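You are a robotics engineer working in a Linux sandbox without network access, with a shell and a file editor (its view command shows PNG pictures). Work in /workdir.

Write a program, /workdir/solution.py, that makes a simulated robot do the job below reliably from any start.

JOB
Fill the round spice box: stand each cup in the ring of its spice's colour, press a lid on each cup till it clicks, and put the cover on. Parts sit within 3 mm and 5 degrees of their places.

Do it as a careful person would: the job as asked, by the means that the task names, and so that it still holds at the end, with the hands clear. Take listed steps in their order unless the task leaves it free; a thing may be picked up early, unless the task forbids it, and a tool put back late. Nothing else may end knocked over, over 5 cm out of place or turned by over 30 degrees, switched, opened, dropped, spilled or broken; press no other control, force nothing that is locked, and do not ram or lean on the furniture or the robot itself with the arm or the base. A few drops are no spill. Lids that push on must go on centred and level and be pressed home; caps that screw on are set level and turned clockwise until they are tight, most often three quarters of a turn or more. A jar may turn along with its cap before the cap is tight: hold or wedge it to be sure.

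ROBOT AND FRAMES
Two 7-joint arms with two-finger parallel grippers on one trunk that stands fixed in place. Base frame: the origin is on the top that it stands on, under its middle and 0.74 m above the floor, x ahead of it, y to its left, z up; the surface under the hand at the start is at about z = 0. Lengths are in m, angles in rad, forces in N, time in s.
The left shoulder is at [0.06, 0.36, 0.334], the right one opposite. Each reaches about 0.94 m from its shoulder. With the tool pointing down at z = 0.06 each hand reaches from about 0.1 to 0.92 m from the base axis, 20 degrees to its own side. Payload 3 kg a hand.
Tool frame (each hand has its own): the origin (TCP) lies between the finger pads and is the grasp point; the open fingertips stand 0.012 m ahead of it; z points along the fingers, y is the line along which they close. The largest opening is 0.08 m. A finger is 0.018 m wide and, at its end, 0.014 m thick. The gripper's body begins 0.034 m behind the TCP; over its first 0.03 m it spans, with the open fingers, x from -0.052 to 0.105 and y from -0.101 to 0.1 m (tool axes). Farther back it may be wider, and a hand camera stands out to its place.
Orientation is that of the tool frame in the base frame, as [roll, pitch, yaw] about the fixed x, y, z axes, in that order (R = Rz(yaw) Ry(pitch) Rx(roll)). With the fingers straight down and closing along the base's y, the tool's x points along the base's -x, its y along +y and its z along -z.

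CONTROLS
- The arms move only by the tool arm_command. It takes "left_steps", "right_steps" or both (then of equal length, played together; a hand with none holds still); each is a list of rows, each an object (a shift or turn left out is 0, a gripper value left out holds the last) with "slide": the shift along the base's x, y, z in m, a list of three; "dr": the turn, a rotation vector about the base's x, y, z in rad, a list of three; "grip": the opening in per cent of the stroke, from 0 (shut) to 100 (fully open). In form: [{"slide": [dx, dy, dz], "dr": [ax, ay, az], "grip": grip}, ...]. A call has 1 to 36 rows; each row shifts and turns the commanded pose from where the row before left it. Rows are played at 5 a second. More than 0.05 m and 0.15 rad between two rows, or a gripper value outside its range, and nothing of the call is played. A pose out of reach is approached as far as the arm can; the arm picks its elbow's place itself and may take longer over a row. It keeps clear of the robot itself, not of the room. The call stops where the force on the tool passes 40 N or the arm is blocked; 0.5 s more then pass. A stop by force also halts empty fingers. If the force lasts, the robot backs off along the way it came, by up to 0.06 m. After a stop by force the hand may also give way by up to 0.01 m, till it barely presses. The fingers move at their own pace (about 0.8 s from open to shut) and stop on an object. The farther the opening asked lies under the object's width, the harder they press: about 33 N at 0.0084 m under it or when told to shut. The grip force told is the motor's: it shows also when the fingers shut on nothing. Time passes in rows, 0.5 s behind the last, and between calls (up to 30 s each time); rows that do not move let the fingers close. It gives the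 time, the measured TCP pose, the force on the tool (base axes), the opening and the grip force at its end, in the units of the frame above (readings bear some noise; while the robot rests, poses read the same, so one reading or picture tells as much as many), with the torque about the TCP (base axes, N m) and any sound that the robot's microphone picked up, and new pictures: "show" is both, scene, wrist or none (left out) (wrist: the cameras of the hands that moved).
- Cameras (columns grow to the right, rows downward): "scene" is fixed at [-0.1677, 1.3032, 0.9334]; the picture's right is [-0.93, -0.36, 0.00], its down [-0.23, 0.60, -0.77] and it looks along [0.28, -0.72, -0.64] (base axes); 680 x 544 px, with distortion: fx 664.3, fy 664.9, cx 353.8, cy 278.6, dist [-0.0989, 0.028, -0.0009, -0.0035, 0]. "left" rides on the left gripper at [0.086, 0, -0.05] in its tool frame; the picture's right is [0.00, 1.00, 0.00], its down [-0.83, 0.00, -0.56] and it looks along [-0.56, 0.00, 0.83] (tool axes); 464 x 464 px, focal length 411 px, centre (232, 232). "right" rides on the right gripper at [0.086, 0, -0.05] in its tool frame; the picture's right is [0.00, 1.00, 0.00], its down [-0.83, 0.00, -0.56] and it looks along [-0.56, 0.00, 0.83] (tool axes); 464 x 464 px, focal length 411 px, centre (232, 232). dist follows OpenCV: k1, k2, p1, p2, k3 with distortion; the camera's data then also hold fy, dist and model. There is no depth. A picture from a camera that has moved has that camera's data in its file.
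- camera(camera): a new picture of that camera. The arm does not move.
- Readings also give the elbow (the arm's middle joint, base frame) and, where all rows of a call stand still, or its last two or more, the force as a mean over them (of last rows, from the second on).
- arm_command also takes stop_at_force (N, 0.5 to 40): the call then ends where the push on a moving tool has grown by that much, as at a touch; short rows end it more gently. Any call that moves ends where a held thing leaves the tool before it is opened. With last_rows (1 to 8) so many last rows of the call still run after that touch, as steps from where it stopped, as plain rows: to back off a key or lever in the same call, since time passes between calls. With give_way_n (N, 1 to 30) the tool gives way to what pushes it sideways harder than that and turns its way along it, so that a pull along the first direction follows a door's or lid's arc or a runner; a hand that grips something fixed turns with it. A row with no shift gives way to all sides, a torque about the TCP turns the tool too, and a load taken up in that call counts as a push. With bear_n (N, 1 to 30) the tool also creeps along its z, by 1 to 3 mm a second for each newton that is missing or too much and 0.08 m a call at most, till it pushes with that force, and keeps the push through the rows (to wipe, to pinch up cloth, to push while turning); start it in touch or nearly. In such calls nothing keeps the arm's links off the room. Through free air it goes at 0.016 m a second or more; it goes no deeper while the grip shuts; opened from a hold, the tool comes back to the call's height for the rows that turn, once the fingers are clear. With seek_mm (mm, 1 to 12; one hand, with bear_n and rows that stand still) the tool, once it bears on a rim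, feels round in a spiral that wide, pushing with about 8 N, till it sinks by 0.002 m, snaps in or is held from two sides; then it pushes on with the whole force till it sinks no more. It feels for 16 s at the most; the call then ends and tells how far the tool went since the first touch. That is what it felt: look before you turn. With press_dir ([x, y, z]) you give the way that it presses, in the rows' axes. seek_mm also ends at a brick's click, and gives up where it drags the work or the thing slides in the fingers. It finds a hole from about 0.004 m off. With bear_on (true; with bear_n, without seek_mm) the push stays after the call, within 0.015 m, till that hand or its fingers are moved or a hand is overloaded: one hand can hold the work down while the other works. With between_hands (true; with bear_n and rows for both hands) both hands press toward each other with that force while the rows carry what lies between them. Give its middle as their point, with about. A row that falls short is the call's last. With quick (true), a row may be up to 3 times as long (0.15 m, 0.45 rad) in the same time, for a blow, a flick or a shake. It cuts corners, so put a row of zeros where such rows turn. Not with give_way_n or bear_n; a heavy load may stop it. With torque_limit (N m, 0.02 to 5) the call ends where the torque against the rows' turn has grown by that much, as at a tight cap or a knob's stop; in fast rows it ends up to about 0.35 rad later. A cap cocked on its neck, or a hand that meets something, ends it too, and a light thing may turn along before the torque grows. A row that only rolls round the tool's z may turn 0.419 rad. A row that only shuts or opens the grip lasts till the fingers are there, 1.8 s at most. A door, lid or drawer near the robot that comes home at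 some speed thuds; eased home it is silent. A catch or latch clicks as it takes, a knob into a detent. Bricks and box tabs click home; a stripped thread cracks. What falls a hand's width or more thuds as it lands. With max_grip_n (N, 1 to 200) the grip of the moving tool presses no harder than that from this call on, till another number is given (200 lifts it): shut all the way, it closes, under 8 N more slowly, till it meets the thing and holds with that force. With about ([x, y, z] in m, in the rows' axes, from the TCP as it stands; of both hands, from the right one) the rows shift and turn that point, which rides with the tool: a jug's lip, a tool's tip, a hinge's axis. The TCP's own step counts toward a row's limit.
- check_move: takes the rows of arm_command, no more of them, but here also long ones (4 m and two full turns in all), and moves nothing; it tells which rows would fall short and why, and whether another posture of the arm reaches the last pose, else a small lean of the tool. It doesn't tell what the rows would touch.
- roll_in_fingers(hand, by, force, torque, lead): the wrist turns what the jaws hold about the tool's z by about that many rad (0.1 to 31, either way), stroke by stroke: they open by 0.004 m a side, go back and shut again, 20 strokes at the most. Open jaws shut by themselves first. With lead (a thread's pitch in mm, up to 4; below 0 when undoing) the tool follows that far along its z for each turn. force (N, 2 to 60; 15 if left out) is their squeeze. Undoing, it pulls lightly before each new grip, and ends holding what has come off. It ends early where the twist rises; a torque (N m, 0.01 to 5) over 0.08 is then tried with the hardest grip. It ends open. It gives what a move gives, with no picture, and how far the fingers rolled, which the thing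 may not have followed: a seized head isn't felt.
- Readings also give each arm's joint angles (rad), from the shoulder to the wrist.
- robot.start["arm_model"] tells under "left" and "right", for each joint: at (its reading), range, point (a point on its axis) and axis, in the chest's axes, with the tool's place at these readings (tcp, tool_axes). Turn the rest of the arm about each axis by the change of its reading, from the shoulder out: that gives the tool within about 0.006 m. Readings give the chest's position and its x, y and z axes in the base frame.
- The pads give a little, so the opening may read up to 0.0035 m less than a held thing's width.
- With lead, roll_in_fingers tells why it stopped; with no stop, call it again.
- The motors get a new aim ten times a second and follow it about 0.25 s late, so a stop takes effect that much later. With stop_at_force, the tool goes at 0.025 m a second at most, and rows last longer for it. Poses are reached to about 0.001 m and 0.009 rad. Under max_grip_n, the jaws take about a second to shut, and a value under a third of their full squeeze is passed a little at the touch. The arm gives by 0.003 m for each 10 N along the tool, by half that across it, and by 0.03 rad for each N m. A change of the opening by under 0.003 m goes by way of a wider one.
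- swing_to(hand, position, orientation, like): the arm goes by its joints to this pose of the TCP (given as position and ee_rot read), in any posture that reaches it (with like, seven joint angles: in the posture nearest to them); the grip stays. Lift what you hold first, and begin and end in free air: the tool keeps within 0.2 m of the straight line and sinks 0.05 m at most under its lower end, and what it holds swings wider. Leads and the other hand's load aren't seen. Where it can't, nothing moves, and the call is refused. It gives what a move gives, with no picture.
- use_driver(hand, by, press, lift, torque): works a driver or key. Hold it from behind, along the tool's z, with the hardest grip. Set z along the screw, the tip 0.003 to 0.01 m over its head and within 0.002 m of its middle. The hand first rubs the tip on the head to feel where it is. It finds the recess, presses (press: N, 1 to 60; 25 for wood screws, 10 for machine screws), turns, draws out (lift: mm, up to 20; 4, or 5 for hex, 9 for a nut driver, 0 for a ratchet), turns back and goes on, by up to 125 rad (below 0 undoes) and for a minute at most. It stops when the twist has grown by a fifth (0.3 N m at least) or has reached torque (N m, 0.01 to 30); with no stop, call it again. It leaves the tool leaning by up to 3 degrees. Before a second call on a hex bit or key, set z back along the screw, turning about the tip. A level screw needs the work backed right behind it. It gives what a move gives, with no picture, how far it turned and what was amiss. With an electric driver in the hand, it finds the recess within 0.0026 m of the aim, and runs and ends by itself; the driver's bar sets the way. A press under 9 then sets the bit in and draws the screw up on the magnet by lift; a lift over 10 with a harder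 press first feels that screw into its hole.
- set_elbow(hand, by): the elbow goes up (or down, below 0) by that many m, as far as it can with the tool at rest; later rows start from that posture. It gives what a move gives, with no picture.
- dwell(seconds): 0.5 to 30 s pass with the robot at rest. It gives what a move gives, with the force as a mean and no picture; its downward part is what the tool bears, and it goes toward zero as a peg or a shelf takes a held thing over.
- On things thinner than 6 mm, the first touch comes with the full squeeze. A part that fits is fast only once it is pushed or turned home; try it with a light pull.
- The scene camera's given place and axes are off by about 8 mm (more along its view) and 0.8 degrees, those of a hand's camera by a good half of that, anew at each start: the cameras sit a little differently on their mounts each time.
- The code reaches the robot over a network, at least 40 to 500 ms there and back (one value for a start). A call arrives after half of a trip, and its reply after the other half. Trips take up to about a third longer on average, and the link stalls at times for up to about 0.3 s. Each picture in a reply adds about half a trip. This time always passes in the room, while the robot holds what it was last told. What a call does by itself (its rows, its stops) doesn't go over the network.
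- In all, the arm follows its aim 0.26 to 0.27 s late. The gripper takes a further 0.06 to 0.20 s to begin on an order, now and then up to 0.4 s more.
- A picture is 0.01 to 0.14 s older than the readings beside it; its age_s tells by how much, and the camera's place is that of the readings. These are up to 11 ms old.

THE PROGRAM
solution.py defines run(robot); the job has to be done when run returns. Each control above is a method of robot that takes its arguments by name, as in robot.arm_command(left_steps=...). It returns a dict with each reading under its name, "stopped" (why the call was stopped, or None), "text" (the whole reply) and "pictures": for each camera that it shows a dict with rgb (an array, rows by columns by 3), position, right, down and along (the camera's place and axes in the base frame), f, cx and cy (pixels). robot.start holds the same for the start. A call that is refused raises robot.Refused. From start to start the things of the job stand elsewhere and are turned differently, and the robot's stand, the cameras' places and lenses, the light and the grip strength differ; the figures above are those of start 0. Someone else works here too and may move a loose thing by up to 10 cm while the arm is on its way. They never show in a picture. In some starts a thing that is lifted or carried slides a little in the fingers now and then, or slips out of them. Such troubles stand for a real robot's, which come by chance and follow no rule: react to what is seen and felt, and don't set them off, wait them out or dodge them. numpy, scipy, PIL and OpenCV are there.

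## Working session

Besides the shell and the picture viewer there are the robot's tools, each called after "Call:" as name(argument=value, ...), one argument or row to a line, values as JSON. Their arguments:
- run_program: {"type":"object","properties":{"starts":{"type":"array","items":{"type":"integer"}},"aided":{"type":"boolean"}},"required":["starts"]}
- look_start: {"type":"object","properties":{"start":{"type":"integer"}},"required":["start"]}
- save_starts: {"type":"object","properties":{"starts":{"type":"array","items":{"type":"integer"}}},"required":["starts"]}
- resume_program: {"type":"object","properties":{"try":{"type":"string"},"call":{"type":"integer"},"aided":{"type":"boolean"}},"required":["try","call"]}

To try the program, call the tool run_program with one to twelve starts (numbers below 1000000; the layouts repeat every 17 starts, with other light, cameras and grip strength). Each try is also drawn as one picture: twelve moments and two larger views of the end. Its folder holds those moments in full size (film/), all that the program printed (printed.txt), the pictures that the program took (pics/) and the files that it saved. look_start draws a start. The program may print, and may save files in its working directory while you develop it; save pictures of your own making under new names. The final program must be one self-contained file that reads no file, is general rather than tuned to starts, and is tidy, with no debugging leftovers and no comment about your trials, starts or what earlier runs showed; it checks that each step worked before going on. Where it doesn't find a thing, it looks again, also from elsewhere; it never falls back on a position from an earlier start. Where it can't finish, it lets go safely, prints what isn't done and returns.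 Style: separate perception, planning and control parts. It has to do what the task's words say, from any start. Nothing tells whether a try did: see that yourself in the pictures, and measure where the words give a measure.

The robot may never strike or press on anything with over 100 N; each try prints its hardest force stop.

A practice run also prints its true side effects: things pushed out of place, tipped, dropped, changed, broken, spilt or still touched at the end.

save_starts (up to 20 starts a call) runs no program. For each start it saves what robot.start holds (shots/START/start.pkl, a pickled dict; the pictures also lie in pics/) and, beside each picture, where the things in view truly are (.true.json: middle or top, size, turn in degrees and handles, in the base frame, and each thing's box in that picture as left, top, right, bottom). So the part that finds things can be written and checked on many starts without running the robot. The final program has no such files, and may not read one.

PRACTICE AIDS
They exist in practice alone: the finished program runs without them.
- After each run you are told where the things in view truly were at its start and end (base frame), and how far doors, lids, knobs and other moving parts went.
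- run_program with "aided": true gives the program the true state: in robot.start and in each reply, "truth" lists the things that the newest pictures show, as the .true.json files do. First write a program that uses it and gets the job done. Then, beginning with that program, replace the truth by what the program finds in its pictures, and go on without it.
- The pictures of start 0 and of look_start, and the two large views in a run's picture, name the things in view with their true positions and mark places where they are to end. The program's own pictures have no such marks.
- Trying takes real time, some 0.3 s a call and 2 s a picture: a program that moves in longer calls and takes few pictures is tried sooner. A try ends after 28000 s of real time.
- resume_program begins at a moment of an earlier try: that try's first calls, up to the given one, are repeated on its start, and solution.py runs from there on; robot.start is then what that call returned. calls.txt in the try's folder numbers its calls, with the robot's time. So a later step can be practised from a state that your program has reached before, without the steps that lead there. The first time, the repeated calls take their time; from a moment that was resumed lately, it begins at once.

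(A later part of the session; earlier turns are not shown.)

```bash
cd /workdir; wc -l dev/src/*.py; cat dev/build.sh; cat dev/x.py; cat dev/src/a_model.py dev/src/b_see.py
```

```text
  302 dev/src/a_model.py
  118 dev/src/b_see.py
  166 dev/src/c_find.py
  223 dev/src/d_measure.py
  337 dev/src/e_plan.py
   81 dev/src/f_ctl.py
  377 dev/src/g_job.py
 1604 total
#!/bin/bash
# usage: build.sh [extra files]; concatenates the sources into solution.py
cd /workdir; cat dev/src/*.py "$@" > solution.py; python3 -m py_compile solution.py && wc -l solution.py


# ---- development only
import pickle, time, traceback
np.set_printoptions(precision=2, suppress=True, linewidth=200)
_SPY = {}
def _fmt(a):
    if isinstance(a, Fix): return f"fix({a.foot[0]:.4f},{a.foot[1]:.4f} s{a.score:.2f} v{a.shown:.2f})"
    if isinstance(a, Part): return f"{a.spice} {a.kind}({a.foot[0]:.3f},{a.foot[1]:.3f} t{a.trust:.1f})"
    if isinstance(a, Stance): return f"[{a.grip.hand} lean {a.grip.lean:.2f} yaw {a.yaw:.2f} at {a.foot.round(3).tolist()} c{a.cost:.1f} m{joint_margin(a.low).min():.2f}]"
    return str(a)
def note(*a):
    s = _SPY.get('s'); _print(f"  {s.t:6.1f} #{s.n} p{len(s.pics)-1}" if s else '', *map(_fmt, a), file=_LOG, flush=True)
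_LOG, _print = open('notes.txt', 'w'), print
def print(*a): _print(*a); _print(*a, file=_LOG, flush=True)
class Spy:
    def __init__(s, robot):
        s.r, s.start, s.Refused, s.t, s.n, s.pics, s.log, s.truth = robot, robot.start, robot.Refused, 0, 0, [], [], None
    def __getattr__(s, name):
        def call(**k):
            try: r = getattr(s.r, name)(**k)
            except s.Refused as e: note('REFUSED', name, str(e)[:200], k, _SPY['job'].arms.joints('left').tolist(), _SPY['job'].arms.joints('right').tolist()); raise
            s.n += 1; s.t = r.get('time_s', s.t)
            if r.get('stopped') and 'as much as was asked' not in r['stopped']: note('STOPPED', name, r['stopped'][:200])
            if r.get('heard') and r['heard'] != 'snap': note('HEARD', r['heard'])
            s.log.append((name, k, {a: b for a, b in r.items() if a not in ('pictures', 'text')}))
            if name == 'camera':
                job = _SPY['job']; h = k['camera']; pic = dict(r['pictures'][h]); pic['rgb'] = cv2.imencode('.png', pic['rgb'])[1]
                import copy
                s.pics.append(dict(hand=h, pic=pic, tool=job.arms.pose(h), opening=job.arms.opening(h), corr=job.arms.corrections[h], truth=r.get('truth'), n=s.n,
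                                   box=job.scene.box and copy.deepcopy(vars(job.scene.box)), parts=[dict(vars(p)) for p in job.scene.parts], load=job.load and dict(vars(job.load))))
            return r
        return call
_run = run
_Job = Job
class Job(_Job):
    def __init__(self, robot):
        super().__init__(robot); _SPY['job'] = self
    def calibrate_cameras(self):
        ok = super().calibrate_cameras(); note('calibrated', ok, {h: c * 1e3 for h, c in self.arms.corrections.items()}, self.scene.box.centre * 1e3, np.degrees(self.scene.box.yaw), self.scene.box.spices); return ok
    def read_survey(self, views):
        super().read_survey(views); note('survey', len(views), *self.scene.parts)
def run(robot):
    s = _SPY['s'] = Spy(robot); t0 = time.time()
    try: _run(s)
    except Exception: traceback.print_exc(file=__import__('sys').stdout)
    finally:
        pickle.dump(dict(pics=s.pics, log=s.log), open('spy.pkl', 'wb'))
        print('real', round(time.time() - t0), 'cpu', round(time.process_time()))
"""Fill the round spice box: each cup into its ring, a lid on each cup, then the cover.

The file has five parts: the model of the robot and the things, perception (pictures to
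places), planning (places to joint paths), control (paths and touches to robot calls) and
the job itself. Lengths are in m, angles in rad, forces in N.
"""
from dataclasses import dataclass, field, replace
from functools import cached_property
from itertools import chain

import cv2
import numpy as np
from scipy import ndimage
from scipy.optimize import differential_evolution, least_squares, linear_sum_assignment
from scipy.spatial.distance import cdist
from scipy.spatial.transform import Rotation

# ======================================================================================
# Model: the robot
# ======================================================================================

HANDS = ("left", "right")
OTHER = {"left": "right", "right": "left"}
UP = np.array([0.0, 0.0, 1.0])

# The left arm is the mirror image of the right one, so one chain serves for both.
MIRROR = {"left": np.array([1.0, -1.0, 1.0]), "right": np.ones(3)}
SHOULDER = np.array([0.06, -0.36, 0.334])
CHAIN = ((0, 0, 0), (0, 0, -1), (0, 0.316, 1), (0.0825, 0, 1),  # offset, length, quarter twists
         (-0.0825, 0.384, -1), (0, 0, 1), (0.088, 0, 1))
TOOL_LENGTH = 0.207
JOINT_SIGN = np.array([1, 1, 1, -1, 1, -1, 1.0])
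JOINT_ZERO = np.array([0, 0, 0, 0, 0, np.pi, np.pi])
JOINT_LOW = np.array([-2.862, -1.727, -2.862, 0.105, -2.862, -0.575, -3.647])
JOINT_HIGH = np.array([2.862, 1.727, 2.862, 3.036, 2.862, 3.124, 2.076])
FULL_OPENING = 0.08
CAMERA_PLACE = np.array([0.086, 0.0, -0.05])
CAMERA_LEAN = 0.596  # between the camera's line of sight and the fingers

# Spheres that cover the arm: link (7 is the tool), centre in its frame, radius.
ARM_SPHERES = np.array([
    (0, 0, -.08, 0, .06), (0, 0, -.03, 0, .06), (0, 0, 0, -.07, .06), (0, 0, 0, -.12, .06),
    (0, 0, 0, -.17, .06), (1, 0, 0, .03, .06), (1, 0, 0, .08, .06), (1, 0, -.07, .03, .055),
    (1, 0, -.12, 0, .06), (1, 0, -.17, 0, .06), (2, 0, 0, -.1, .06), (2, 0, 0, -.06, .05),
    (2, .08, .06, 0, .055), (2, .08, .02, 0, .055), (3, 0, 0, .02, .055), (3, 0, 0, .06, .055),
    (3, -.08, .06, 0, .055), (3, -.08, .095, 0, .06), (4, 0, 0, -.22, .06), (4, 0, .05, -.18, .05),
    (4, 0, .08, -.14, .035), (4, 0, .085, -.1, .035), (4, 0, .09, -.05, .035), (4, 0, .055, 0, .05),
    (4, 0, .08, 0, .05), (5, 0, 0, 0, .05), (5, .085, -.01, 0, .048), (5, .085, .035, 0, .048),
    (6, 0, 0, .07, .048), (6, 0, .06, .082, .03), (6, 0, -.06, .082, .03), (7, .095, 0, -.062, .022),
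    (7, .055, 0, -.08, .015), (7, -.035, 0, -.062, .025), (7, 0, .035, -.01, .022), (7, 0, -.035, -.01, .022),
    *[(7, 0, y, z, .028) for y in (-.078, -.026, .026, .078) for z in (-.058, -.09)]])
SPHERE_LINK = ARM_SPHERES[:, 0].astype(int)
SPHERE_RADIUS = ARM_SPHERES[:, 4]
SELF_PAIRS = np.nonzero(SPHERE_LINK[:, None] - SPHERE_LINK[None, :] >= 3)

# Upright cylinders (x, y, radius, top) that cover the two arm bases and the mast between them.
STAND = np.array([(0.06, 0.36, 0.105, 0.16), (0.06, -0.36, 0.105, 0.16), (0, 0, 0.058, 0.07),
                  (0, 0, 0.05, 0.11), (-0.005, 0, 0.027, 0.2), (-0.03, 0, 0.027, 0.35),
                  (-0.06, 0, 0.04, 1.5)])


def unit(v):
    return v / np.linalg.norm(v, axis=-1, keepdims=True)


def wrap(angle):
    return (angle + np.pi) % (2 * np.pi) - np.pi


def heading(angle):
    """Level unit vectors at these angles from the x axis."""
    angle = np.asarray(angle, float)
    return np.stack([np.cos(angle), np.sin(angle), np.zeros_like(angle)], -1)


def turn(axis, angle):
    """Rotation matrices about the x (0), y (1) or z (2) axis."""
    angle = np.asarray(angle, float)
    i, j = (axis + 1) % 3, (axis + 2) % 3
    m = np.zeros(angle.shape + (3, 3))
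    m[..., axis, axis] = 1
    m[..., i, i] = m[..., j, j] = np.cos(angle)
    m[..., j, i] = np.sin(angle)
    m[..., i, j] = -np.sin(angle)
    return m


def tool_rotation(yaw, lean):
    """Fingers down and closing level; a positive lean lifts the camera's side of the hand."""
    return turn(2, yaw) @ turn(1, np.pi + np.asarray(lean))


def link_frames(hand, joints):
    """Axes (n, 8, 3, 3) and origins (n, 8, 3) of the seven links and the tool."""
    angles = np.atleast_2d(joints) * JOINT_SIGN + JOINT_ZERO
    axes, origins = np.empty((len(angles), 8, 3, 3)), np.empty((len(angles), 8, 3))
    rot, at = np.eye(3)[None], SHOULDER
    for i, (offset, length, twist) in enumerate(CHAIN):
        at = at + offset * rot[:, :, 0]
        rot = rot @ turn(0, twist * np.pi / 2) @ turn(2, angles[:, i])
        at = at + length * rot[:, :, 2]
        axes[:, i], origins[:, i] = rot, at
    axes[:, 7], origins[:, 7] = rot * MIRROR[hand], at + TOOL_LENGTH * rot[:, :, 2]
    return axes * MIRROR[hand][:, None], origins * MIRROR[hand]


def tool_pose(hand, joints):
    axes, origins = link_frames(hand, joints)
    return origins[:, 7], axes[:, 7]


def arm_spheres(axes, origins):
    return origins[:, SPHERE_LINK] + np.einsum("nmij,mj->nmi", axes[:, SPHERE_LINK], ARM_SPHERES[:, 1:4])


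def tool_jacobian(hand, joints):
    """Tool position, tool axes and the Jacobian (n, 6, 7) of shift and turn."""
    axes, origins = link_frames(hand, joints)
    spin = axes[:, :7, :, 2] * JOINT_SIGN[:, None] * MIRROR[hand][1]
    shift = np.cross(spin, origins[:, 7:] - origins[:, :7])
    return origins[:, 7], axes[:, 7], np.concatenate([shift, spin], 2).transpose(0, 2, 1)


def joint_margin(joints):
    return np.minimum(joints - JOINT_LOW, JOINT_HIGH - joints)


def all_postures(hand, position, rotation, last_joint):
    """The four joint solutions (4, n, 7) for tool poses and angles of the last joint; NaN if none."""
    position, rotation = position * MIRROR[hand], rotation * MIRROR[hand] * MIRROR[hand][:, None]
    q7 = last_joint + np.pi
    wrist_axes = rotation @ turn(2, -q7) @ turn(0, -np.pi / 2)
    back = SHOULDER - (position - TOOL_LENGTH * rotation[:, :, 2] - CHAIN[6][0] * wrist_axes[:, :, 0])
    upper, fore = complex(-CHAIN[3][0], -CHAIN[2][1]), complex(CHAIN[4][0], CHAIN[4][1])
    solutions = []
    with np.errstate(invalid="ignore"):
        bend = np.arccos((abs(upper) ** 2 + abs(fore) ** 2 - (back ** 2).sum(1)) / (2 * abs(upper * fore)))
        q4 = wrap(np.angle(upper / fore) + bend)
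        in_elbow = upper * np.exp(-1j * q4) - fore
        in_wrist = np.einsum("nji,nj->ni", wrist_axes, back)
        roll = np.arcsin(in_wrist[:, 2] / in_elbow.real)
        for q5 in (roll, np.pi - roll):
            q6 = np.arctan2(in_elbow.imag, in_elbow.real * np.cos(q5)) - np.arctan2(in_wrist[:, 1], in_wrist[:, 0])
            rest = turn(0, np.pi / 2) @ turn(2, q4) @ turn(1, q5) @ turn(2, q6)
            m = wrist_axes @ rest.transpose(0, 2, 1)
            for s in (1, -1):
                q1, q3 = np.arctan2(s * m[:, 1, 2], s * m[:, 0, 2]), np.arctan2(s * m[:, 2, 1], -s * m[:, 2, 0])
                solutions.append(np.stack([q1, s * np.arccos(m[:, 2, 2]), q3, q4, q5, q6, q7], 1))
    middle = (JOINT_LOW + JOINT_HIGH) / 2
    return middle + wrap((np.array(solutions) - JOINT_ZERO) * JOINT_SIGN - middle)


def least_step(jacobian, error):
    """The smallest damped joint step that takes out the error."""
    flipped = jacobian.transpose(0, 2, 1)
    gram = jacobian @ flipped + 1e-5 * np.eye(jacobian.shape[1])
    step = (flipped @ np.linalg.solve(gram, error[..., None]))[..., 0]
    return step * np.minimum(1, 0.3 / (np.abs(step).max(1, keepdims=True) + 1e-9))


def nearest_posture(hand, position, rotation, joints):
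    """Joints (n, 7) near the given ones that reach the tool poses, and whether they do."""
    joints = np.atleast_2d(joints)
    for _ in range(12):
        at, axes, jacobian = tool_jacobian(hand, joints)
        error = np.c_[position - at, Rotation.from_matrix(rotation @ axes.transpose(0, 2, 1)).as_rotvec()]
        if np.abs(error).max() < 2e-5:
            break
        joints = joints + least_step(jacobian, error)
    return joints, (np.abs(error).max(1) < 3e-4) & (joint_margin(joints).min(1) > 0.015)


def hand_outline(opening):
    """Points on the edges of the gripper, its camera and its fingers, in the tool frame."""
    body = [(x, y, -0.034) for x in (-0.021, 0.021) for y in np.linspace(-0.1, 0.1, 13)]
    body += [(x, y, z) for x in (-0.025, 0.025) for y in np.linspace(-0.1, 0.1, 7) for z in (-0.065, -0.1)]
    body += [(-0.052, y, z) for y in (-0.018, 0, 0.018) for z in (-0.042, -0.08)]
    body += [(x, y, z) for y in (-0.015, 0.015) for x, z in ((0.111, -0.071), (0.105, -0.055), (0.087, -0.043))]
    sections = ((0.012, 0.014), (0.003, 0.014), (-0.006, 0.014), (-0.014, 0.02), (-0.022, 0.026))
    fingers = [(x, side * (opening / 2 + share * thick), z) for z, thick in sections for side in (-1, 1)
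               for x, share in ((-0.009, 0), (0.009, 0), (-0.009, 1), (0, 1), (0.009, 1))]
    return np.array(body + fingers)


# ======================================================================================
# Model: the things
# ======================================================================================

@dataclass(frozen=True)
class Shape:
    radius: float
    height: float
    grip_width: float   # the opening that is read while it is held
    grip_height: float  # of the fingertips' lowest corner over its foot
    seat: float         # height of its foot when it is in its place


SHAPES = {"cup": Shape(0.024, 0.040, 0.047, 0.024, 0.004),
          "lid": Shape(0.025, 0.012, 0.0495, 0.0022, 0.037),
          "cover": Shape(0.1085, 0.055, 0.029, 0.037, 0.026)}
BOX_RADIUS, BOX_BORE, BOX_HEIGHT = 0.1075, 0.1017, 0.035
RING_RADIUS, RING_HEIGHT, RING_SPACING = 0.028, 0.0165, 0.0635
SPICES = ("salt", "turmeric", "chilli", "cardamom", "pepper", "coriander", "cinnamon")
RING_SPOTS = np.vstack([np.zeros(3), RING_SPACING * heading(np.arange(6) * np.pi / 3)])


@dataclass(eq=False)
class Part:
    """A cup, a lid or the cover, standing on the table."""
    kind: str
    foot: np.ndarray
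    spice: str = ""
    trust: float = 0.0  # the scores of its sightings, summed

    def cylinders(self):
        shape = SHAPES[self.kind]
        if self.kind == "cover":
            return [(*self.foot[:2], shape.radius, 0.03), (*self.foot[:2], 0.015, shape.height)]
        return [(*self.foot[:2], shape.radius, shape.height)]


@dataclass
class Box:
    """The spice box. Ring 0 is the middle one, rings 1 to 6 go round it from the yaw on."""
    centre: np.ndarray
    yaw: float
    spices: tuple = ()
    filled: frozenset = frozenset()
    lidded: frozenset = frozenset()
    covered: bool = False

    def with_part(self, kind, index):
        return replace(self, filled=self.filled | {index}, lidded=self.lidded | ({index} if kind == "lid" else set()),
                       covered=kind == "cover")

    def lacking(self, kind):
        """The rings that are still to get such a part; the cover counts for the middle one."""
        done = {"cup": self.filled, "lid": self.lidded, "cover": range(0 if self.covered else 1, 7)}[kind]
        return [index for index in range(7) if index not in done]

    def ring(self, index):
        return self.centre + turn(2, self.yaw) @ RING_SPOTS[index]

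    def state(self, index):
        return "lid" if index in self.lidded else "cup" if index in self.filled else "empty"

    def seat(self, kind, index):
        return self.ring(index) + SHAPES[kind].seat * UP

    def cylinders(self, but=None):
        """Its wall, the rings that are filled, and the cups in them with their lids."""
        cup, lid = SHAPES["cup"], SHAPES["lid"]
        return ([(*self.centre[:2], BOX_RADIUS, BOX_HEIGHT, BOX_BORE)]
                + [(*self.ring(i)[:2], RING_RADIUS, RING_HEIGHT) for i in self.filled]
                + [(*self.ring(i)[:2], cup.radius, cup.seat + cup.height) for i in self.filled - {but}]
                + [(*self.ring(i)[:2], lid.radius, lid.seat + lid.height) for i in self.lidded - {but}])


@dataclass(frozen=True, eq=False)
class Grip:
    """How a part sits in a hand: it is upright at this lean, with its foot here in the tool frame."""
    hand: str
    kind: str
    lean: float
    foot: np.ndarray

    @property
    def axis(self):
        return tool_rotation(0, self.lean)[2]

    def tool_poses(self, foot, yaw):
        rotation = tool_rotation(yaw, self.lean)
        return foot - rotation @ self.foot, rotation

    def taken(self, foot, tool):
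        """The grip that fingers in this pose get on a part that stands there; they centre it as they close."""
        position, rotation = tool
        return replace(self, lean=np.arctan2(rotation[2, 0], -rotation[2, 2]), foot=(foot - position) @ rotation * [1, 0, 1])

    def foot_at(self, tool):
        return tool[0] + tool[1] @ self.foot

    def outline(self):
        """Points round the part's foot, in the tool frame."""
        rim = SHAPES[self.kind].radius * heading(np.arange(12) * np.pi / 6)
        return self.foot + rim @ tool_rotation(0, self.lean)


@dataclass
class Scene:
    """All that is known of the loose things."""
    box: Box = None
    parts: list = field(default_factory=list)

    def remove(self, part):
        self.parts = [other for other in self.parts if other is not part]

    def part_cylinders(self, but=None):
        return [cylinder for part in self.parts if part is not but for cylinder in part.cylinders()]

    def cylinders(self, but=None):
        return self.part_cylinders(but) + [(*self.box.centre[:2], BOX_RADIUS, BOX_HEIGHT)] + self.box.cylinders()[1:]


# ======================================================================================
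# Perception
# ======================================================================================

class View:
    """A wrist picture with the corrected place of its camera. Colours are kept as logarithms."""

    def __init__(self, hand, picture, tool, opening, correction):
        self.hand, self.picture, self.tool, self.opening = hand, picture, tool, opening
        self.colour = np.log(picture["rgb"].astype(np.float32) + 8)
        self.correct(correction)
        inner = opening / 2 - (0.0003 if correction.any() else 0.008)
        finger = np.array([(x, y, z) for x in (-0.0105, 0.0105) for z, outer in ((0.0135, 0.019), (-0.025, 0.07))
                           for y in (inner, opening / 2 + outer)])
        for side in (1, -1):
            self.blank(finger * [1, side, 1], 0 if correction.any() else 25)

    def blank(self, points, margin):
        """Blank out what lies behind a body with these corners in the tool frame."""
        hull = cv2.convexHull(self.project(self.tool[0] + points @ self.tool[1].T).round().astype(np.int32))
        cv2.fillConvexPoly(self.colour, hull - [0, margin], (np.nan,) * 3)
        cv2.fillConvexPoly(self.colour, hull + [0, margin], (np.nan,) * 3)

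    def past(self, grip):
        """The same picture with the held part blanked out; of the cover only the knob hides anything."""
        view = View(self.hand, self.picture, self.tool, self.opening, self.correction)
        shape = SHAPES[grip.kind]
        rim = (shape.grip_width / 2 + 0.002) * heading(np.arange(24) * np.pi / 12)
        points = np.vstack([rim + (0.028 if grip.kind == "cover" else 0) * UP, rim + shape.height * UP])
        view.blank(grip.foot + points @ tool_rotation(0, grip.lean), 2)
        return view

    def correct(self, correction):
        """Apply a shift and a turn, both in the camera's own axes, to its given place."""
        axes = np.column_stack([self.picture[key] for key in ("right", "down", "along")])
        self.correction = correction
        self.position = self.picture["position"] + axes @ correction[:3]
        self.axes = axes @ Rotation.from_rotvec(correction[3:]).as_matrix()

    def project(self, points):
        local = (points - self.position) @ self.axes
        centre = np.array([self.picture["cx"], self.picture["cy"]]) - 0.5
        return centre + self.picture["f"] * local[..., :2] / np.maximum(local[..., 2:], 1e-3)

    def sample(self, points):
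        """The colours at a table of points; NaN where the picture doesn't show them."""
        pixels = self.project(points).clip(-9, 9999).astype(np.float32)
        return cv2.remap(self.colour, pixels, None, cv2.INTER_LINEAR, borderValue=(np.nan,) * 3)

    @cached_property
    def edges(self):
        """At each pixel the direction across an edge, as a doubled angle, up to 1 long for a strong one."""
        smooth = cv2.GaussianBlur(self.colour, (3, 3), 0.6)
        slope = np.nan_to_num(cv2.Scharr(smooth, -1, 1, 0) + 1j * cv2.Scharr(smooth, -1, 0, 1)) / 32
        power = (np.abs(slope) ** 2).sum(2)
        doubled = (slope ** 2).sum(2) / (0.5 * power + 1.2 * cv2.GaussianBlur(power, (7, 7), 1.5) + 0.03 ** 2)
        return np.dstack([doubled.real, doubled.imag]).astype(np.float32)

    def pixel_size(self, point):
        return np.linalg.norm(point - self.position) / self.picture["f"]

    def aim(self, height=0.0):
        """Where the line of sight meets this height."""
        return self.position + self.axes[:, 2] * (height - self.position[2]) / self.axes[2, 2]

    def shows(self, points):
        return ~np.isnan(self.sample(points[None])[0, :, 0])

    def median_colour(self, centre, inner, outer):
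        """Of a level disc or annulus; NaN if less than half of it shows."""
        points = centre + np.linspace(inner, outer, 8)[:, None, None] * heading(np.arange(40) * np.pi / 20)
        colours = self.sample(points).reshape(-1, 3)
        colours = colours[~np.isnan(colours[:, 0])]
        return np.median(colours, 0) if len(colours) > 160 else np.full(3, np.nan)


def level_grid(centre, half, step):
    line = np.arange(-round(half / step), round(half / step) + 1) * step
    x, y = np.meshgrid(line, line)
    return centre + np.stack([x, y, np.zeros_like(x)], -1)


class Plan:
    """A picture redrawn as seen from straight above, true to scale at one height."""

    def __init__(self, view, centre, half, step):
        self.step, self.points = step, level_grid(centre, half, step)
        blur = 0.7 * max(1.0, view.pixel_size(centre) / step)
        colour = cv2.GaussianBlur(view.sample(self.points), (7, 7), blur)
        slope = (cv2.Sobel(colour, -1, 1, 0) + 1j * cv2.Sobel(colour, -1, 0, 1)) * blur / 8
        self.known = (~np.isnan(slope[..., 0])).astype(np.float32)
        self.slope = np.nan_to_num(slope)

    def along_circle(self, values, radius, order):
        """At each point, the mean round it of the values' part that points away from it."""
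        reach = int(radius / self.step) + 2
        y, x = np.mgrid[-reach:reach + 1, -reach:reach + 1]
        band = np.clip(1.2 - np.abs(np.hypot(x, y) - radius / self.step), 0, 1)
        kernel = band / band.sum() * np.exp(1j * order * np.arctan2(y, x))
        return sum(cv2.filter2D(np.float32(part(values)), -1, np.float32(part(kernel)), borderType=cv2.BORDER_CONSTANT)
                   for part in (np.real, np.imag))

    def roundness(self, radius):
        """How much of a circle round each point lies on an edge of any colour (up to 1)."""
        doubled = (self.slope ** 2).sum(2) / ((np.abs(self.slope) ** 2).sum(2) + 0.03 ** 2)
        return self.along_circle(doubled, radius, 2)

    def brightening(self, radius):
        """How much of a circle round each point has brighter steel just outside (-1 to 1)."""
        blue = self.slope[..., 2]
        return self.along_circle(blue / np.hypot(np.abs(blue), 0.02), radius, 1)

    def peaks(self, score, least, apart):
        size = 2 * int(apart / self.step) + 1
        top = (score >= cv2.dilate(score, np.ones((size, size), np.uint8))) & (score > least)
        return sorted(zip(score[top].tolist(), self.points[top]), key=lambda peak: -peak[0])
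```

```bash
cd /workdir; cat dev/src/c_find.py dev/src/d_measure.py
```

```text
# Log red/green, log blue/green and log green of each spice, against those of the bare table.
SPICE_TINTS = {"salt": (-0.18, 0.24, 0.79), "turmeric": (0.12, -0.91, 0.40), "chilli": (0.77, 0.13, -0.44),
               "cardamom": (-0.33, -0.33, 0.16), "pepper": (-0.14, 0.26, -0.71),
               "coriander": (-0.03, -0.08, 0.28), "cinnamon": (0.25, 0.0, -0.28)}
TINT_TABLE = np.array([SPICE_TINTS[spice] for spice in SPICES])
TINT_WEIGHT = np.array([1.0, 0.8, 0.3])


def tint(colour):
    return np.stack([colour[..., 0] - colour[..., 1], colour[..., 2] - colour[..., 1], colour[..., 1]], -1)


def table_tint(view, foot):
    """The tint of the wood round a spot; None if the spot isn't on the table."""
    points = foot + np.linspace(0.034, 0.06, 8)[:, None, None] * heading(np.arange(40) * np.pi / 20)
    tints = tint(view.sample(points)).reshape(-1, 3)
    wood = (np.abs(tints[:, 0] - 0.22) < 0.12) & (np.abs(tints[:, 1] + 0.38) < 0.2)
    seen = ~np.isnan(tints[:, 0])
    return np.median(tints[wood], 0) if wood.mean() > max(0.2, 0.5 * seen.mean()) else None


def spice_in(view, foot):
    """The spice in a cup that stands on the table; None if the colour is that of none."""
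    table = table_tint(view, foot)
    if table is None:
        return None
    colour = tint(view.median_colour(foot + 0.038 * UP, 0.003, 0.014)) - table
    misfit = np.linalg.norm((TINT_TABLE - colour) * TINT_WEIGHT, axis=1) / (1 + np.abs(TINT_TABLE[:, :2]).sum(1))
    return SPICES[misfit.argmin()] if misfit.min() < 0.09 else None


def looks_like_lid(view, foot):
    """A band of steel round a window through which the table shows."""
    table, top = table_tint(view, foot), foot + SHAPES["lid"].height * UP
    if table is None:
        return False
    band, window = (tint(view.median_colour(top, *radii)) - table for radii in ((0.0195, 0.023), (0.003, 0.015)))
    return band[0] < -0.06 and band[1] > 0.08 and band[2] > -0.4 and window[0] < 0.02 and window[1] > 0


def lid_score(plan):
    return 0.6 * plan.brightening(0.0178) - 0.4 * plan.brightening(0.0248)


def find_parts(view, centre, half):
    """The cups, lids and cover that a picture shows round a spot of the table."""
    def plan(height):
        return Plan(view, np.r_[centre[:2], height], half, 0.0012)

    def is_free(foot):
        return all(np.linalg.norm(foot - part.foot) > SHAPES[part.kind].radius + 0.012 for part in found)

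    found, level = [], np.array([1, 1, 0])
    top, knob = plan(0.028), plan(SHAPES["cover"].height)
    score = 0.4 * top.brightening(0.091) + 0.3 * top.roundness(0.107) + 0.3 * knob.roundness(0.0145)
    for score, point in top.peaks(score, 0.42, 0.05):
        rim, middle = view.median_colour(point, 0.095, 0.102), view.median_colour(point * level + 0.055 * UP, 0, 0.009)
        if middle[1] < rim[1] - 0.4:
            found.append(Part("cover", point * level, trust=score))
    top = plan(SHAPES["lid"].height)
    for score, point in top.peaks(lid_score(top), 0.58, 0.02):
        if is_free(point * level) and looks_like_lid(view, point * level):
            found.append(Part("lid", point * level, trust=score))
    top = plan(SHAPES["cup"].height)
    for score, point in top.peaks(top.roundness(0.0215), 0.42, 0.012):
        spice = is_free(point * level) and spice_in(view, point * level)
        if spice:
            found.append(Part("cup", point * level, spice, score))
    return found


def ring_tints(view, box):
    """The tint of the label or the spice in each ring, against their mean."""
    tints = np.array([tint(view.median_colour(box.ring(i) + (0.042 if i in box.filled else 0.0055) * UP, 0.002, 0.012))
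                      for i in range(7)])
    return tints, ~np.isnan(tints[:, 0])


def colour_misfit(tints, spices):
    """How badly these tints suit these spices, whatever the light."""
    difference = (tints - TINT_TABLE[[SPICES.index(spice) for spice in spices]]) * TINT_WEIGHT
    return np.linalg.norm(difference - np.median(difference, 0), axis=1).mean()


def find_box(view, box, centre, half):
    """The rough place of the box with its present contents, and a score; None if it doesn't show."""
    maps = {}
    for state, height in (("empty", 0.0165), ("cup", 0.044), ("lid", 0.049)):
        if any(box.state(i) == state for i in range(7)):
            plan = Plan(view, np.r_[centre[:2], height], half, 0.0012)
            maps[state] = (lid_score(plan) if state == "lid" else plan.roundness(0.0218) if state == "cup"
                           else (plan.roundness(0.0247) + plan.roundness(0.0279)) / 2)
    yaws = np.radians(np.arange(0, 360, 1.5))
    spots = np.einsum("yij,kj->yki", turn(2, yaws), RING_SPOTS)
    guesses = [(point - spots[:, i]) * [1, 1, 0] for state in maps for _, point in plan.peaks(maps[state], 0.4, 0.02)[:12]
               for i in range(7) if box.state(i) == state]
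    if not guesses:
        return None
    guesses = np.array(guesses)
    cells = (guesses[:, :, None] + spots - plan.points[0, 0]) / plan.step
    scores = sum(ndimage.map_coordinates(cv2.dilate(maps[box.state(i)], np.ones((2, 2), np.uint8)),
                                         [cells[..., i, 1], cells[..., i, 0]], order=1).clip(0.2) - 0.2 for i in range(7))
    best = None
    for flat in np.argsort(-scores, axis=None)[:150]:
        guess, yaw = np.unravel_index(flat, scores.shape)
        if scores[guess, yaw] < max(1.1, scores.max() - 0.6):
            break
        found = replace(box, centre=guesses[guess, yaw], yaw=yaws[yaw])
        tints, seen = ring_tints(view, found)
        if seen.sum() >= (3 if box.spices else 7):
            if not box.spices:
                cost = np.linalg.norm(((tints - tints.mean(0))[:, None] - TINT_TABLE + TINT_TABLE.mean(0)) * TINT_WEIGHT, axis=2)
                found.spices = tuple(SPICES[i] for i in linear_sum_assignment(cost)[1])
            misfit = colour_misfit(tints[seen], np.array(found.spices)[seen])
            if misfit < 0.22 and (best is None or scores[guess, yaw] - 8 * misfit > best[0]):
                best = scores[guess, yaw] - 8 * misfit, found
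    return best


MAP_CELL = 0.01
MAP_CORNER = np.array([-0.3, -1.1, 0.0])
MAP_SHAPE = (130, 230, 45)
CLUTTER_HEIGHT, TALL_HEIGHT, TALL_FROM, NEXT_TABLE_HEIGHT = 0.15, 0.28, 0.63, 0.03


def map_points(split=1):
    cells = (np.indices((MAP_SHAPE[0] * split, MAP_SHAPE[1] * split, 1))[..., 0].transpose(1, 2, 0)
             - (split - 1) / 2 * np.array([1, 1, 0]))
    return MAP_CORNER + cells * MAP_CELL / split


def clutter_heights(views, known):
    """A height for each cell of the map, from where the pictures show neither wood nor a known cylinder."""
    points = map_points(2)
    wood, other, shown = np.zeros((3,) + points.shape[:2])
    middle = (np.abs(points[..., 0] - 0.25) < 0.22) & (np.abs(points[..., 1]) < 0.36)
    tints = [tint(cv2.GaussianBlur(view.sample(points), (3, 3), 0.6))[..., :2] for view in views]
    for view, tints_here in zip(views, tints):
        usual = np.nanmedian(np.vstack([t[middle] for v, t in zip(views, tints) if v.hand == view.hand]), 0)
        alike = (np.abs(tints_here - usual) < (0.05, 0.1)).all(2)
        off = tints_here - (np.median(tints_here[alike], 0) if alike.sum() > 500 else usual)
        is_wood = (np.abs(off[..., 0] + 0.004) < 0.045) & (np.abs(off[..., 1] + 0.045) < 0.115)
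        hidden = np.zeros_like(is_wood)
        for x, y, radius, top in known:
            for z in np.linspace(0, min(top, 0.3), 5):
                passing = view.position + (points - view.position) * (1 - z / view.position[2])
                hidden |= np.hypot(passing[..., 0] - x, passing[..., 1] - y) < radius + 0.014
        shown += ~np.isnan(off[..., 0])
        wood += is_wood
        other += ~is_wood & ~hidden & ~np.isnan(off[..., 0])
    bare = ndimage.binary_opening(wood > other, iterations=2)
    labels, _ = ndimage.label(bare)
    table = np.zeros(bare.shape, np.uint8)
    largest = labels == np.bincount(labels[bare]).argmax()
    cv2.fillConvexPoly(table, cv2.convexHull(np.argwhere(largest)[:, ::-1].astype(np.int32)), 1)
    nearest_seen = ndimage.distance_transform_edt(shown == 0, return_distances=False, return_indices=True)
    taken = ((other > 0) & (other >= wood))[tuple(nearest_seen)] & ndimage.binary_erosion(table, iterations=4)
    taken = ndimage.binary_opening(ndimage.binary_closing(taken, iterations=2), iterations=2)
    depth, beyond = points[..., 0], ndimage.distance_transform_edt(table == 0) * MAP_CELL / 2
    heights = np.where(taken, np.interp(depth, (TALL_FROM - 0.08, TALL_FROM), (CLUTTER_HEIGHT, TALL_HEIGHT)), 0)
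    heights[(beyond > 0.04) & (depth > 0.1)] = NEXT_TABLE_HEIGHT
    heights[(beyond > 0.2) & (depth > 0.1)] = CLUTTER_HEIGHT
    heights[depth > TALL_FROM] = TALL_HEIGHT
    return heights.reshape(MAP_SHAPE[0], 2, MAP_SHAPE[1], 2).max((1, 3))


# The circular edges of each thing: radius, height over its foot, and the half of the circle
# that shows (1: towards the camera, -1: away from it, 0: both).
EDGES = {
    "ring": ((0.0246, 0.0152, 0), (0.0262, 0.0171, 0), (0.0278, 0.0169, 0), (0.0234, 0.005, -1)),
    "cup": ((0.0207, 0.04, 0), (0.0219, 0.0394, 0), (0.0219, 0.0335, 1), (0.024, 0.0335, 1), (0.024, 0.0026, 1)),
    "lid": ((0.019, 0.012, 0), (0.0242, 0.012, 0), (0.0253, 0.0111, 1), (0.0253, 0.0005, 1)),
    "cover": ((0.0938, 0.0296, 0), (0.1071, 0.0255, 0), (0.0144, 0.0539, -1), (0.0128, 0.0294, 1), (0.0146, 0.0414, 1)),
    "box": ((BOX_BORE, 0.0348, 0),),
}
EDGES["seated cup"] = EDGES["cup"] + 2 * EDGES["cup"][:1]  # the rim counts most: the ring's edges resemble the others
POOR_SCORE, FAIR_SCORE, SURE_SCORE = 0.2, 0.4, 0.52
HOLD_SPREAD = np.array([0.0015, 0.0015, 0.0012, 0.015])  # of x, y, z and lean while a part hasn't slid


def outline_of(kind, foot, axis, eye):
    """Points on the edges of a round thing that an eye sees, from its foot, and the edges' directions there."""
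    across = unit(np.cross(axis, eye - foot + 1e-9))
    frame = np.array([across, np.cross(across, axis), axis])
    points, tangents = [], []
    for radius, height, half in EDGES[kind]:
        outward = heading(np.linspace(0, 2 * np.pi, 72 if radius < 0.05 else 200, endpoint=False)) @ frame
        outward = outward[half * (outward @ (eye - foot) - radius) >= 0]
        points.append(radius * outward + height * axis)
        tangents.append(np.cross(axis, outward))
    radius, off_axis = SHAPES["cup"].radius, frame[1] @ (eye - foot)
    if kind == "cup" and off_axis > 2 * radius:
        for side in np.arcsin(radius / off_axis) * np.array([1, -1]) + (0, np.pi):
            points.append(radius * heading(side) @ frame + np.linspace(0.004, 0.03, 20)[:, None] * axis)
            tangents.append(np.tile(axis, (20, 1)))
    return np.vstack(points), np.vstack(tangents)


def in_plain_sight(points, eye, cylinders):
    """Which points no upright cylinder hides from the eye."""
    clear = np.ones(len(points), bool)
    for x, y, radius, top, *bore in cylinders:
        run = (eye - points)[:, :2] * (np.clip(top - points[:, 2], 0, None) / (eye[2] - points[:, 2]))[:, None]
        start = points[:, :2] - (x, y)
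        if bore:
            clear &= np.linalg.norm(start + run, axis=1) < bore[0]
        else:
            share = np.clip(-(start * run).sum(1) / ((run ** 2).sum(1) + 1e-12), 0, 1)
            clear &= (np.linalg.norm(start + share[:, None] * run, axis=1) > radius) | (points[:, 2] > top)
    return clear


def edge_agreement(view, points, tangents, edges=None):
    """For rows of outlines (n, m, 3): how well the picture's edges run along each (up to 1)."""
    pixels = view.project(points)
    along = unit(view.project(points + 1e-4 * tangents) - pixels)
    field = cv2.remap(view.edges if edges is None else edges, np.float32(pixels).clip(-9, 9999), None, cv2.INTER_LINEAR)
    doubled = np.stack([along[..., 1] ** 2 - along[..., 0] ** 2, -2 * along[..., 0] * along[..., 1]], -1)
    return (field * doubled).sum(2).mean(1)


@dataclass
class Fix:
    """A measured place, how well the edges agree with it, and the share of them that showed."""
    foot: np.ndarray
    score: float
    shown: float


def agreement_map(view, kind, foot, reach, step, cylinders):
    """A grid of feet round this one, how well an upright thing on each suits the picture, and how much of it shows."""
    points, tangents = outline_of(kind, foot, UP, view.position)
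    seen = in_plain_sight(foot + points, view.position, cylinders) & view.shows(foot + points)
    feet = level_grid(foot, reach, step)
    if seen.sum() < 30:
        return feet, np.zeros(feet.shape[:2]), 0.0
    return feet, edge_agreement(view, feet.reshape(-1, 1, 3) + points[seen], tangents[seen]).reshape(feet.shape[:2]), seen.mean()


def locate(view, kind, foot, reach, cylinders=()):
    """The exact place of an upright thing that stands within reach of this foot, at its height."""
    step = view.pixel_size(foot)
    for half, step in ((reach, step), (step, step / 5)):
        feet, scores, shown = agreement_map(view, kind, foot, half, step, cylinders)
        foot = feet.reshape(-1, 3)[scores.argmax()] if shown else foot
    return Fix(foot, scores.max(), shown)


def fit_hold(view, grip, reach, seed):
    """The grip within a reach (x, y, z, lean) of this one whose outline suits the picture best, and a score."""
    (position, rotation), height = view.tool, SHAPES[grip.kind].height
    top, found = grip.foot + height * grip.axis, grip

    def misfit(offsets, edges, points, tangents):
        tilt = turn(1, grip.lean + offsets[3] - found.lean) @ rotation.T
        outlines = position + (top + offsets[:3].T[:, None]) @ rotation.T + points @ tilt
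        doubt = 0.035 * np.tanh((offsets.T / HOLD_SPREAD) ** 2).sum(1)
        return doubt - edge_agreement(view, outlines, tangents @ tilt, edges)

    swarm = np.random.default_rng(seed).normal(0, 0.4, (300, 4)).clip(-1, 1) * reach
    for edges in (view.edges + cv2.GaussianBlur(view.edges, (0, 0), 3), view.edges):
        points, tangents = outline_of(grip.kind, found.foot, found.axis, (view.position - position) @ rotation)
        seen = view.shows(position + (found.foot + points) @ rotation.T)
        if seen.sum() < 30:
            return grip, 0.0
        fit = differential_evolution(misfit, np.outer(reach, (-1, 1)), (edges, points[seen] - height * found.axis, tangents[seen]),
                                     "rand1bin", maxiter=40, init=swarm, tol=0, mutation=(0.3, 0.7), recombination=0.9,
                                     seed=seed, polish=False, vectorized=True, updating="deferred")
        swarm = fit.population[np.argsort(fit.population_energies)[:80]]
        found = replace(grip, lean=grip.lean + fit.x[3])
        found = replace(found, foot=top + fit.x[:3] - height * found.axis)
    return found, -fit.fun


def locate_held(view, grip):
    """How a part really sits between the fingers, and a score. The search widens until it is found."""
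    best = grip, 0.0
    for seed, width in enumerate((0.002, 0.006, 0.012, 0.006, 0.012, 0.012)):
        best = max(best, fit_hold(view, grip, np.array([width, 0.002, width, 25 * width]), seed), key=lambda fit: fit[1])
        if best[1] > SURE_SCORE:
            break
    return best


def update_parts(scene, view, half):
    """Bring the parts on the table up to date with what a picture shows so far round its middle."""
    sighted = [part for part in find_parts(view, view.aim(), half)
               if np.linalg.norm(part.foot - scene.box.centre) > BOX_RADIUS + SHAPES[part.kind].radius - 0.015]
    for part in list(scene.parts):
        same = [other for other in sighted if (other.kind, other.spice) == (part.kind, part.spice)
                and np.linalg.norm(other.foot - part.foot) < 0.025]
        fix = locate(view, part.kind, same[0].foot if same else part.foot, 0.006, scene.cylinders(but=part))
        if same:
            sighted.remove(same[0])
            part.foot, part.trust = fix.foot, part.trust + same[0].trust
        elif fix.shown > 0.85 and fix.score < FAIR_SCORE and np.abs(part.foot - view.aim()).max() < half:
            scene.parts.remove(part)
    scene.parts += sighted


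def box_outlines(box):
    """What is uppermost in each ring (the ring itself, a cup or a lid) and the wall: kind, foot and what may hide it."""
    uppermost = {"empty": ("ring", 0), "cup": ("seated cup", SHAPES["cup"].seat), "lid": ("lid", SHAPES["lid"].seat)}
    rings = [(uppermost[box.state(i)], box.ring(i), box.cylinders(but=i)) for i in range(7)]
    return [(kind, ring + height * UP, around) for (kind, height), ring, around in rings] + [("box", box.centre, box.cylinders()[1:])]


def best_box_nearby(view, box):
    """The box shifted and turned a little, so that all its edges together suit the picture best."""
    step, reach, yaws = 0.0005, 0.005, np.linspace(-0.05, 0.05, 15)
    shifts, votes = level_grid(np.zeros(3), reach, step), 0
    for kind, foot, around in box_outlines(box):
        feet, scores, shown = agreement_map(view, kind, foot, reach + 0.0035, step, around)
        cells = (box.centre + (turn(2, yaws) @ (foot - box.centre))[:, None, None] + shifts - feet[0, 0]) / step
        votes = votes + shown * ndimage.map_coordinates(cv2.GaussianBlur(scores, (3, 3), 0.6), [cells[..., 1], cells[..., 0]], order=1)
    votes = votes - 40 * (np.linalg.norm(shifts, axis=2) + RING_SPACING * np.abs(yaws)[:, None, None])
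    yaw, *cell = np.unravel_index(votes.argmax(), votes.shape)
    return replace(box, centre=box.centre + shifts[tuple(cell)], yaw=box.yaw + yaws[yaw])


def confirm_box(view, box):
    """The box where a close picture shows it; None if it isn't about at its place."""
    box = best_box_nearby(view, box)
    fixes = [locate(view, kind, foot, 0.0008, around) for kind, foot, around in box_outlines(box)]
    weights = np.array([fix.shown if fix.shown > 0.25 else 0 for fix in fixes])
    if weights.sum() < 0.5 or np.average([fix.score for fix in fixes], 0, weights) < FAIR_SCORE:
        return None
    shift = np.average([fix.foot - foot for fix, (_, foot, _) in zip(fixes, box_outlines(box))], 0, weights)
    return replace(box, centre=box.centre + shift)


def locate_seat(view, box, kind, ring):
    """Where a part's foot belongs, by the ring or the cup that it goes onto if that shows well."""
    seat = box.seat(kind, ring)
    below, foot, around = box_outlines(box)[ring]
    fix = locate(view, below, foot, 0.0008, around)
    note("seat", fix, (fix.foot - foot) * 1e3)
    return np.r_[fix.foot[:2], seat[2]] if kind != "cover" and fix.score > FAIR_SCORE and fix.shown > 0.3 else seat


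def is_in_place(view, box, kind, ring):
    """Whether the picture shows the part on its seat, rather than what was there before."""
    around = [] if kind == "cover" else box.cylinders(but=ring)
    now = locate(view, kind, box.seat(kind, ring), 0.003, around)
    before = locate(view, "cup", box.seat("cup", ring), 0.002, around).score if kind == "lid" else 0
    note("seated", now, (now.foot - box.seat(kind, ring)) * 1e3, round(before, 2))
    return now.score > max(FAIR_SCORE, before)


def locate_box(view, box):
    """The box at or near its last place; None if the picture doesn't show it."""
    found = confirm_box(view, box)
    rough = None if found else find_box(view, box, view.aim(), 0.22)
    return confirm_box(view, rough[1]) if rough else found


def calibrate(views, box):
    """The corrections of the cameras' places that make their pictures of the empty box agree.

    Gives them with the box as they show it; None if no corrections do that.
    """
    values = np.r_[np.zeros(12), box.centre[:2], box.yaw]

    def apply(values):
        for view in views:
            view.correct(values[:12].reshape(2, 6)[HANDS.index(view.hand)])
        return replace(box, centre=np.r_[values[12:14], 0], yaw=values[14])

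    def misses(values, sightings):
        trial = apply(values)
        return np.concatenate([view.project(trial.ring(i) + RING_HEIGHT * UP) - pixel for view, i, pixel in sightings]
                              + [0.3 * values[:12] / np.tile(np.repeat((0.005, 0.008), 3), 2)])

    for reach in (0.004, 0.002, 0.0015):
        sightings, placed_box = [], apply(values)
        for view in views:
            rough = find_box(view, placed_box, placed_box.centre, 0.125) if reach > 0.003 else (0, placed_box)
            fixes = [locate(view, kind, foot, reach, around) for kind, foot, around in (box_outlines(rough[1])[:7] if rough else [])]
            sightings += [(view, i, view.project(fix.foot + RING_HEIGHT * UP))
                          for i, fix in enumerate(fixes) if fix.score > FAIR_SCORE and fix.shown > 0.7]
        if any(sum(view.hand == hand for view, *_ in sightings) < 14 for hand in HANDS):
            return None
        fit = least_squares(misses, values, loss="soft_l1", f_scale=0.4, x_scale=1e-3, args=(sightings,))
        values = fit.x
    if np.percentile(np.abs(fit.fun[:-12]), 90) > 1.5:
        return None
    return dict(zip(HANDS, values[:12].reshape(2, 6))), apply(values)
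```

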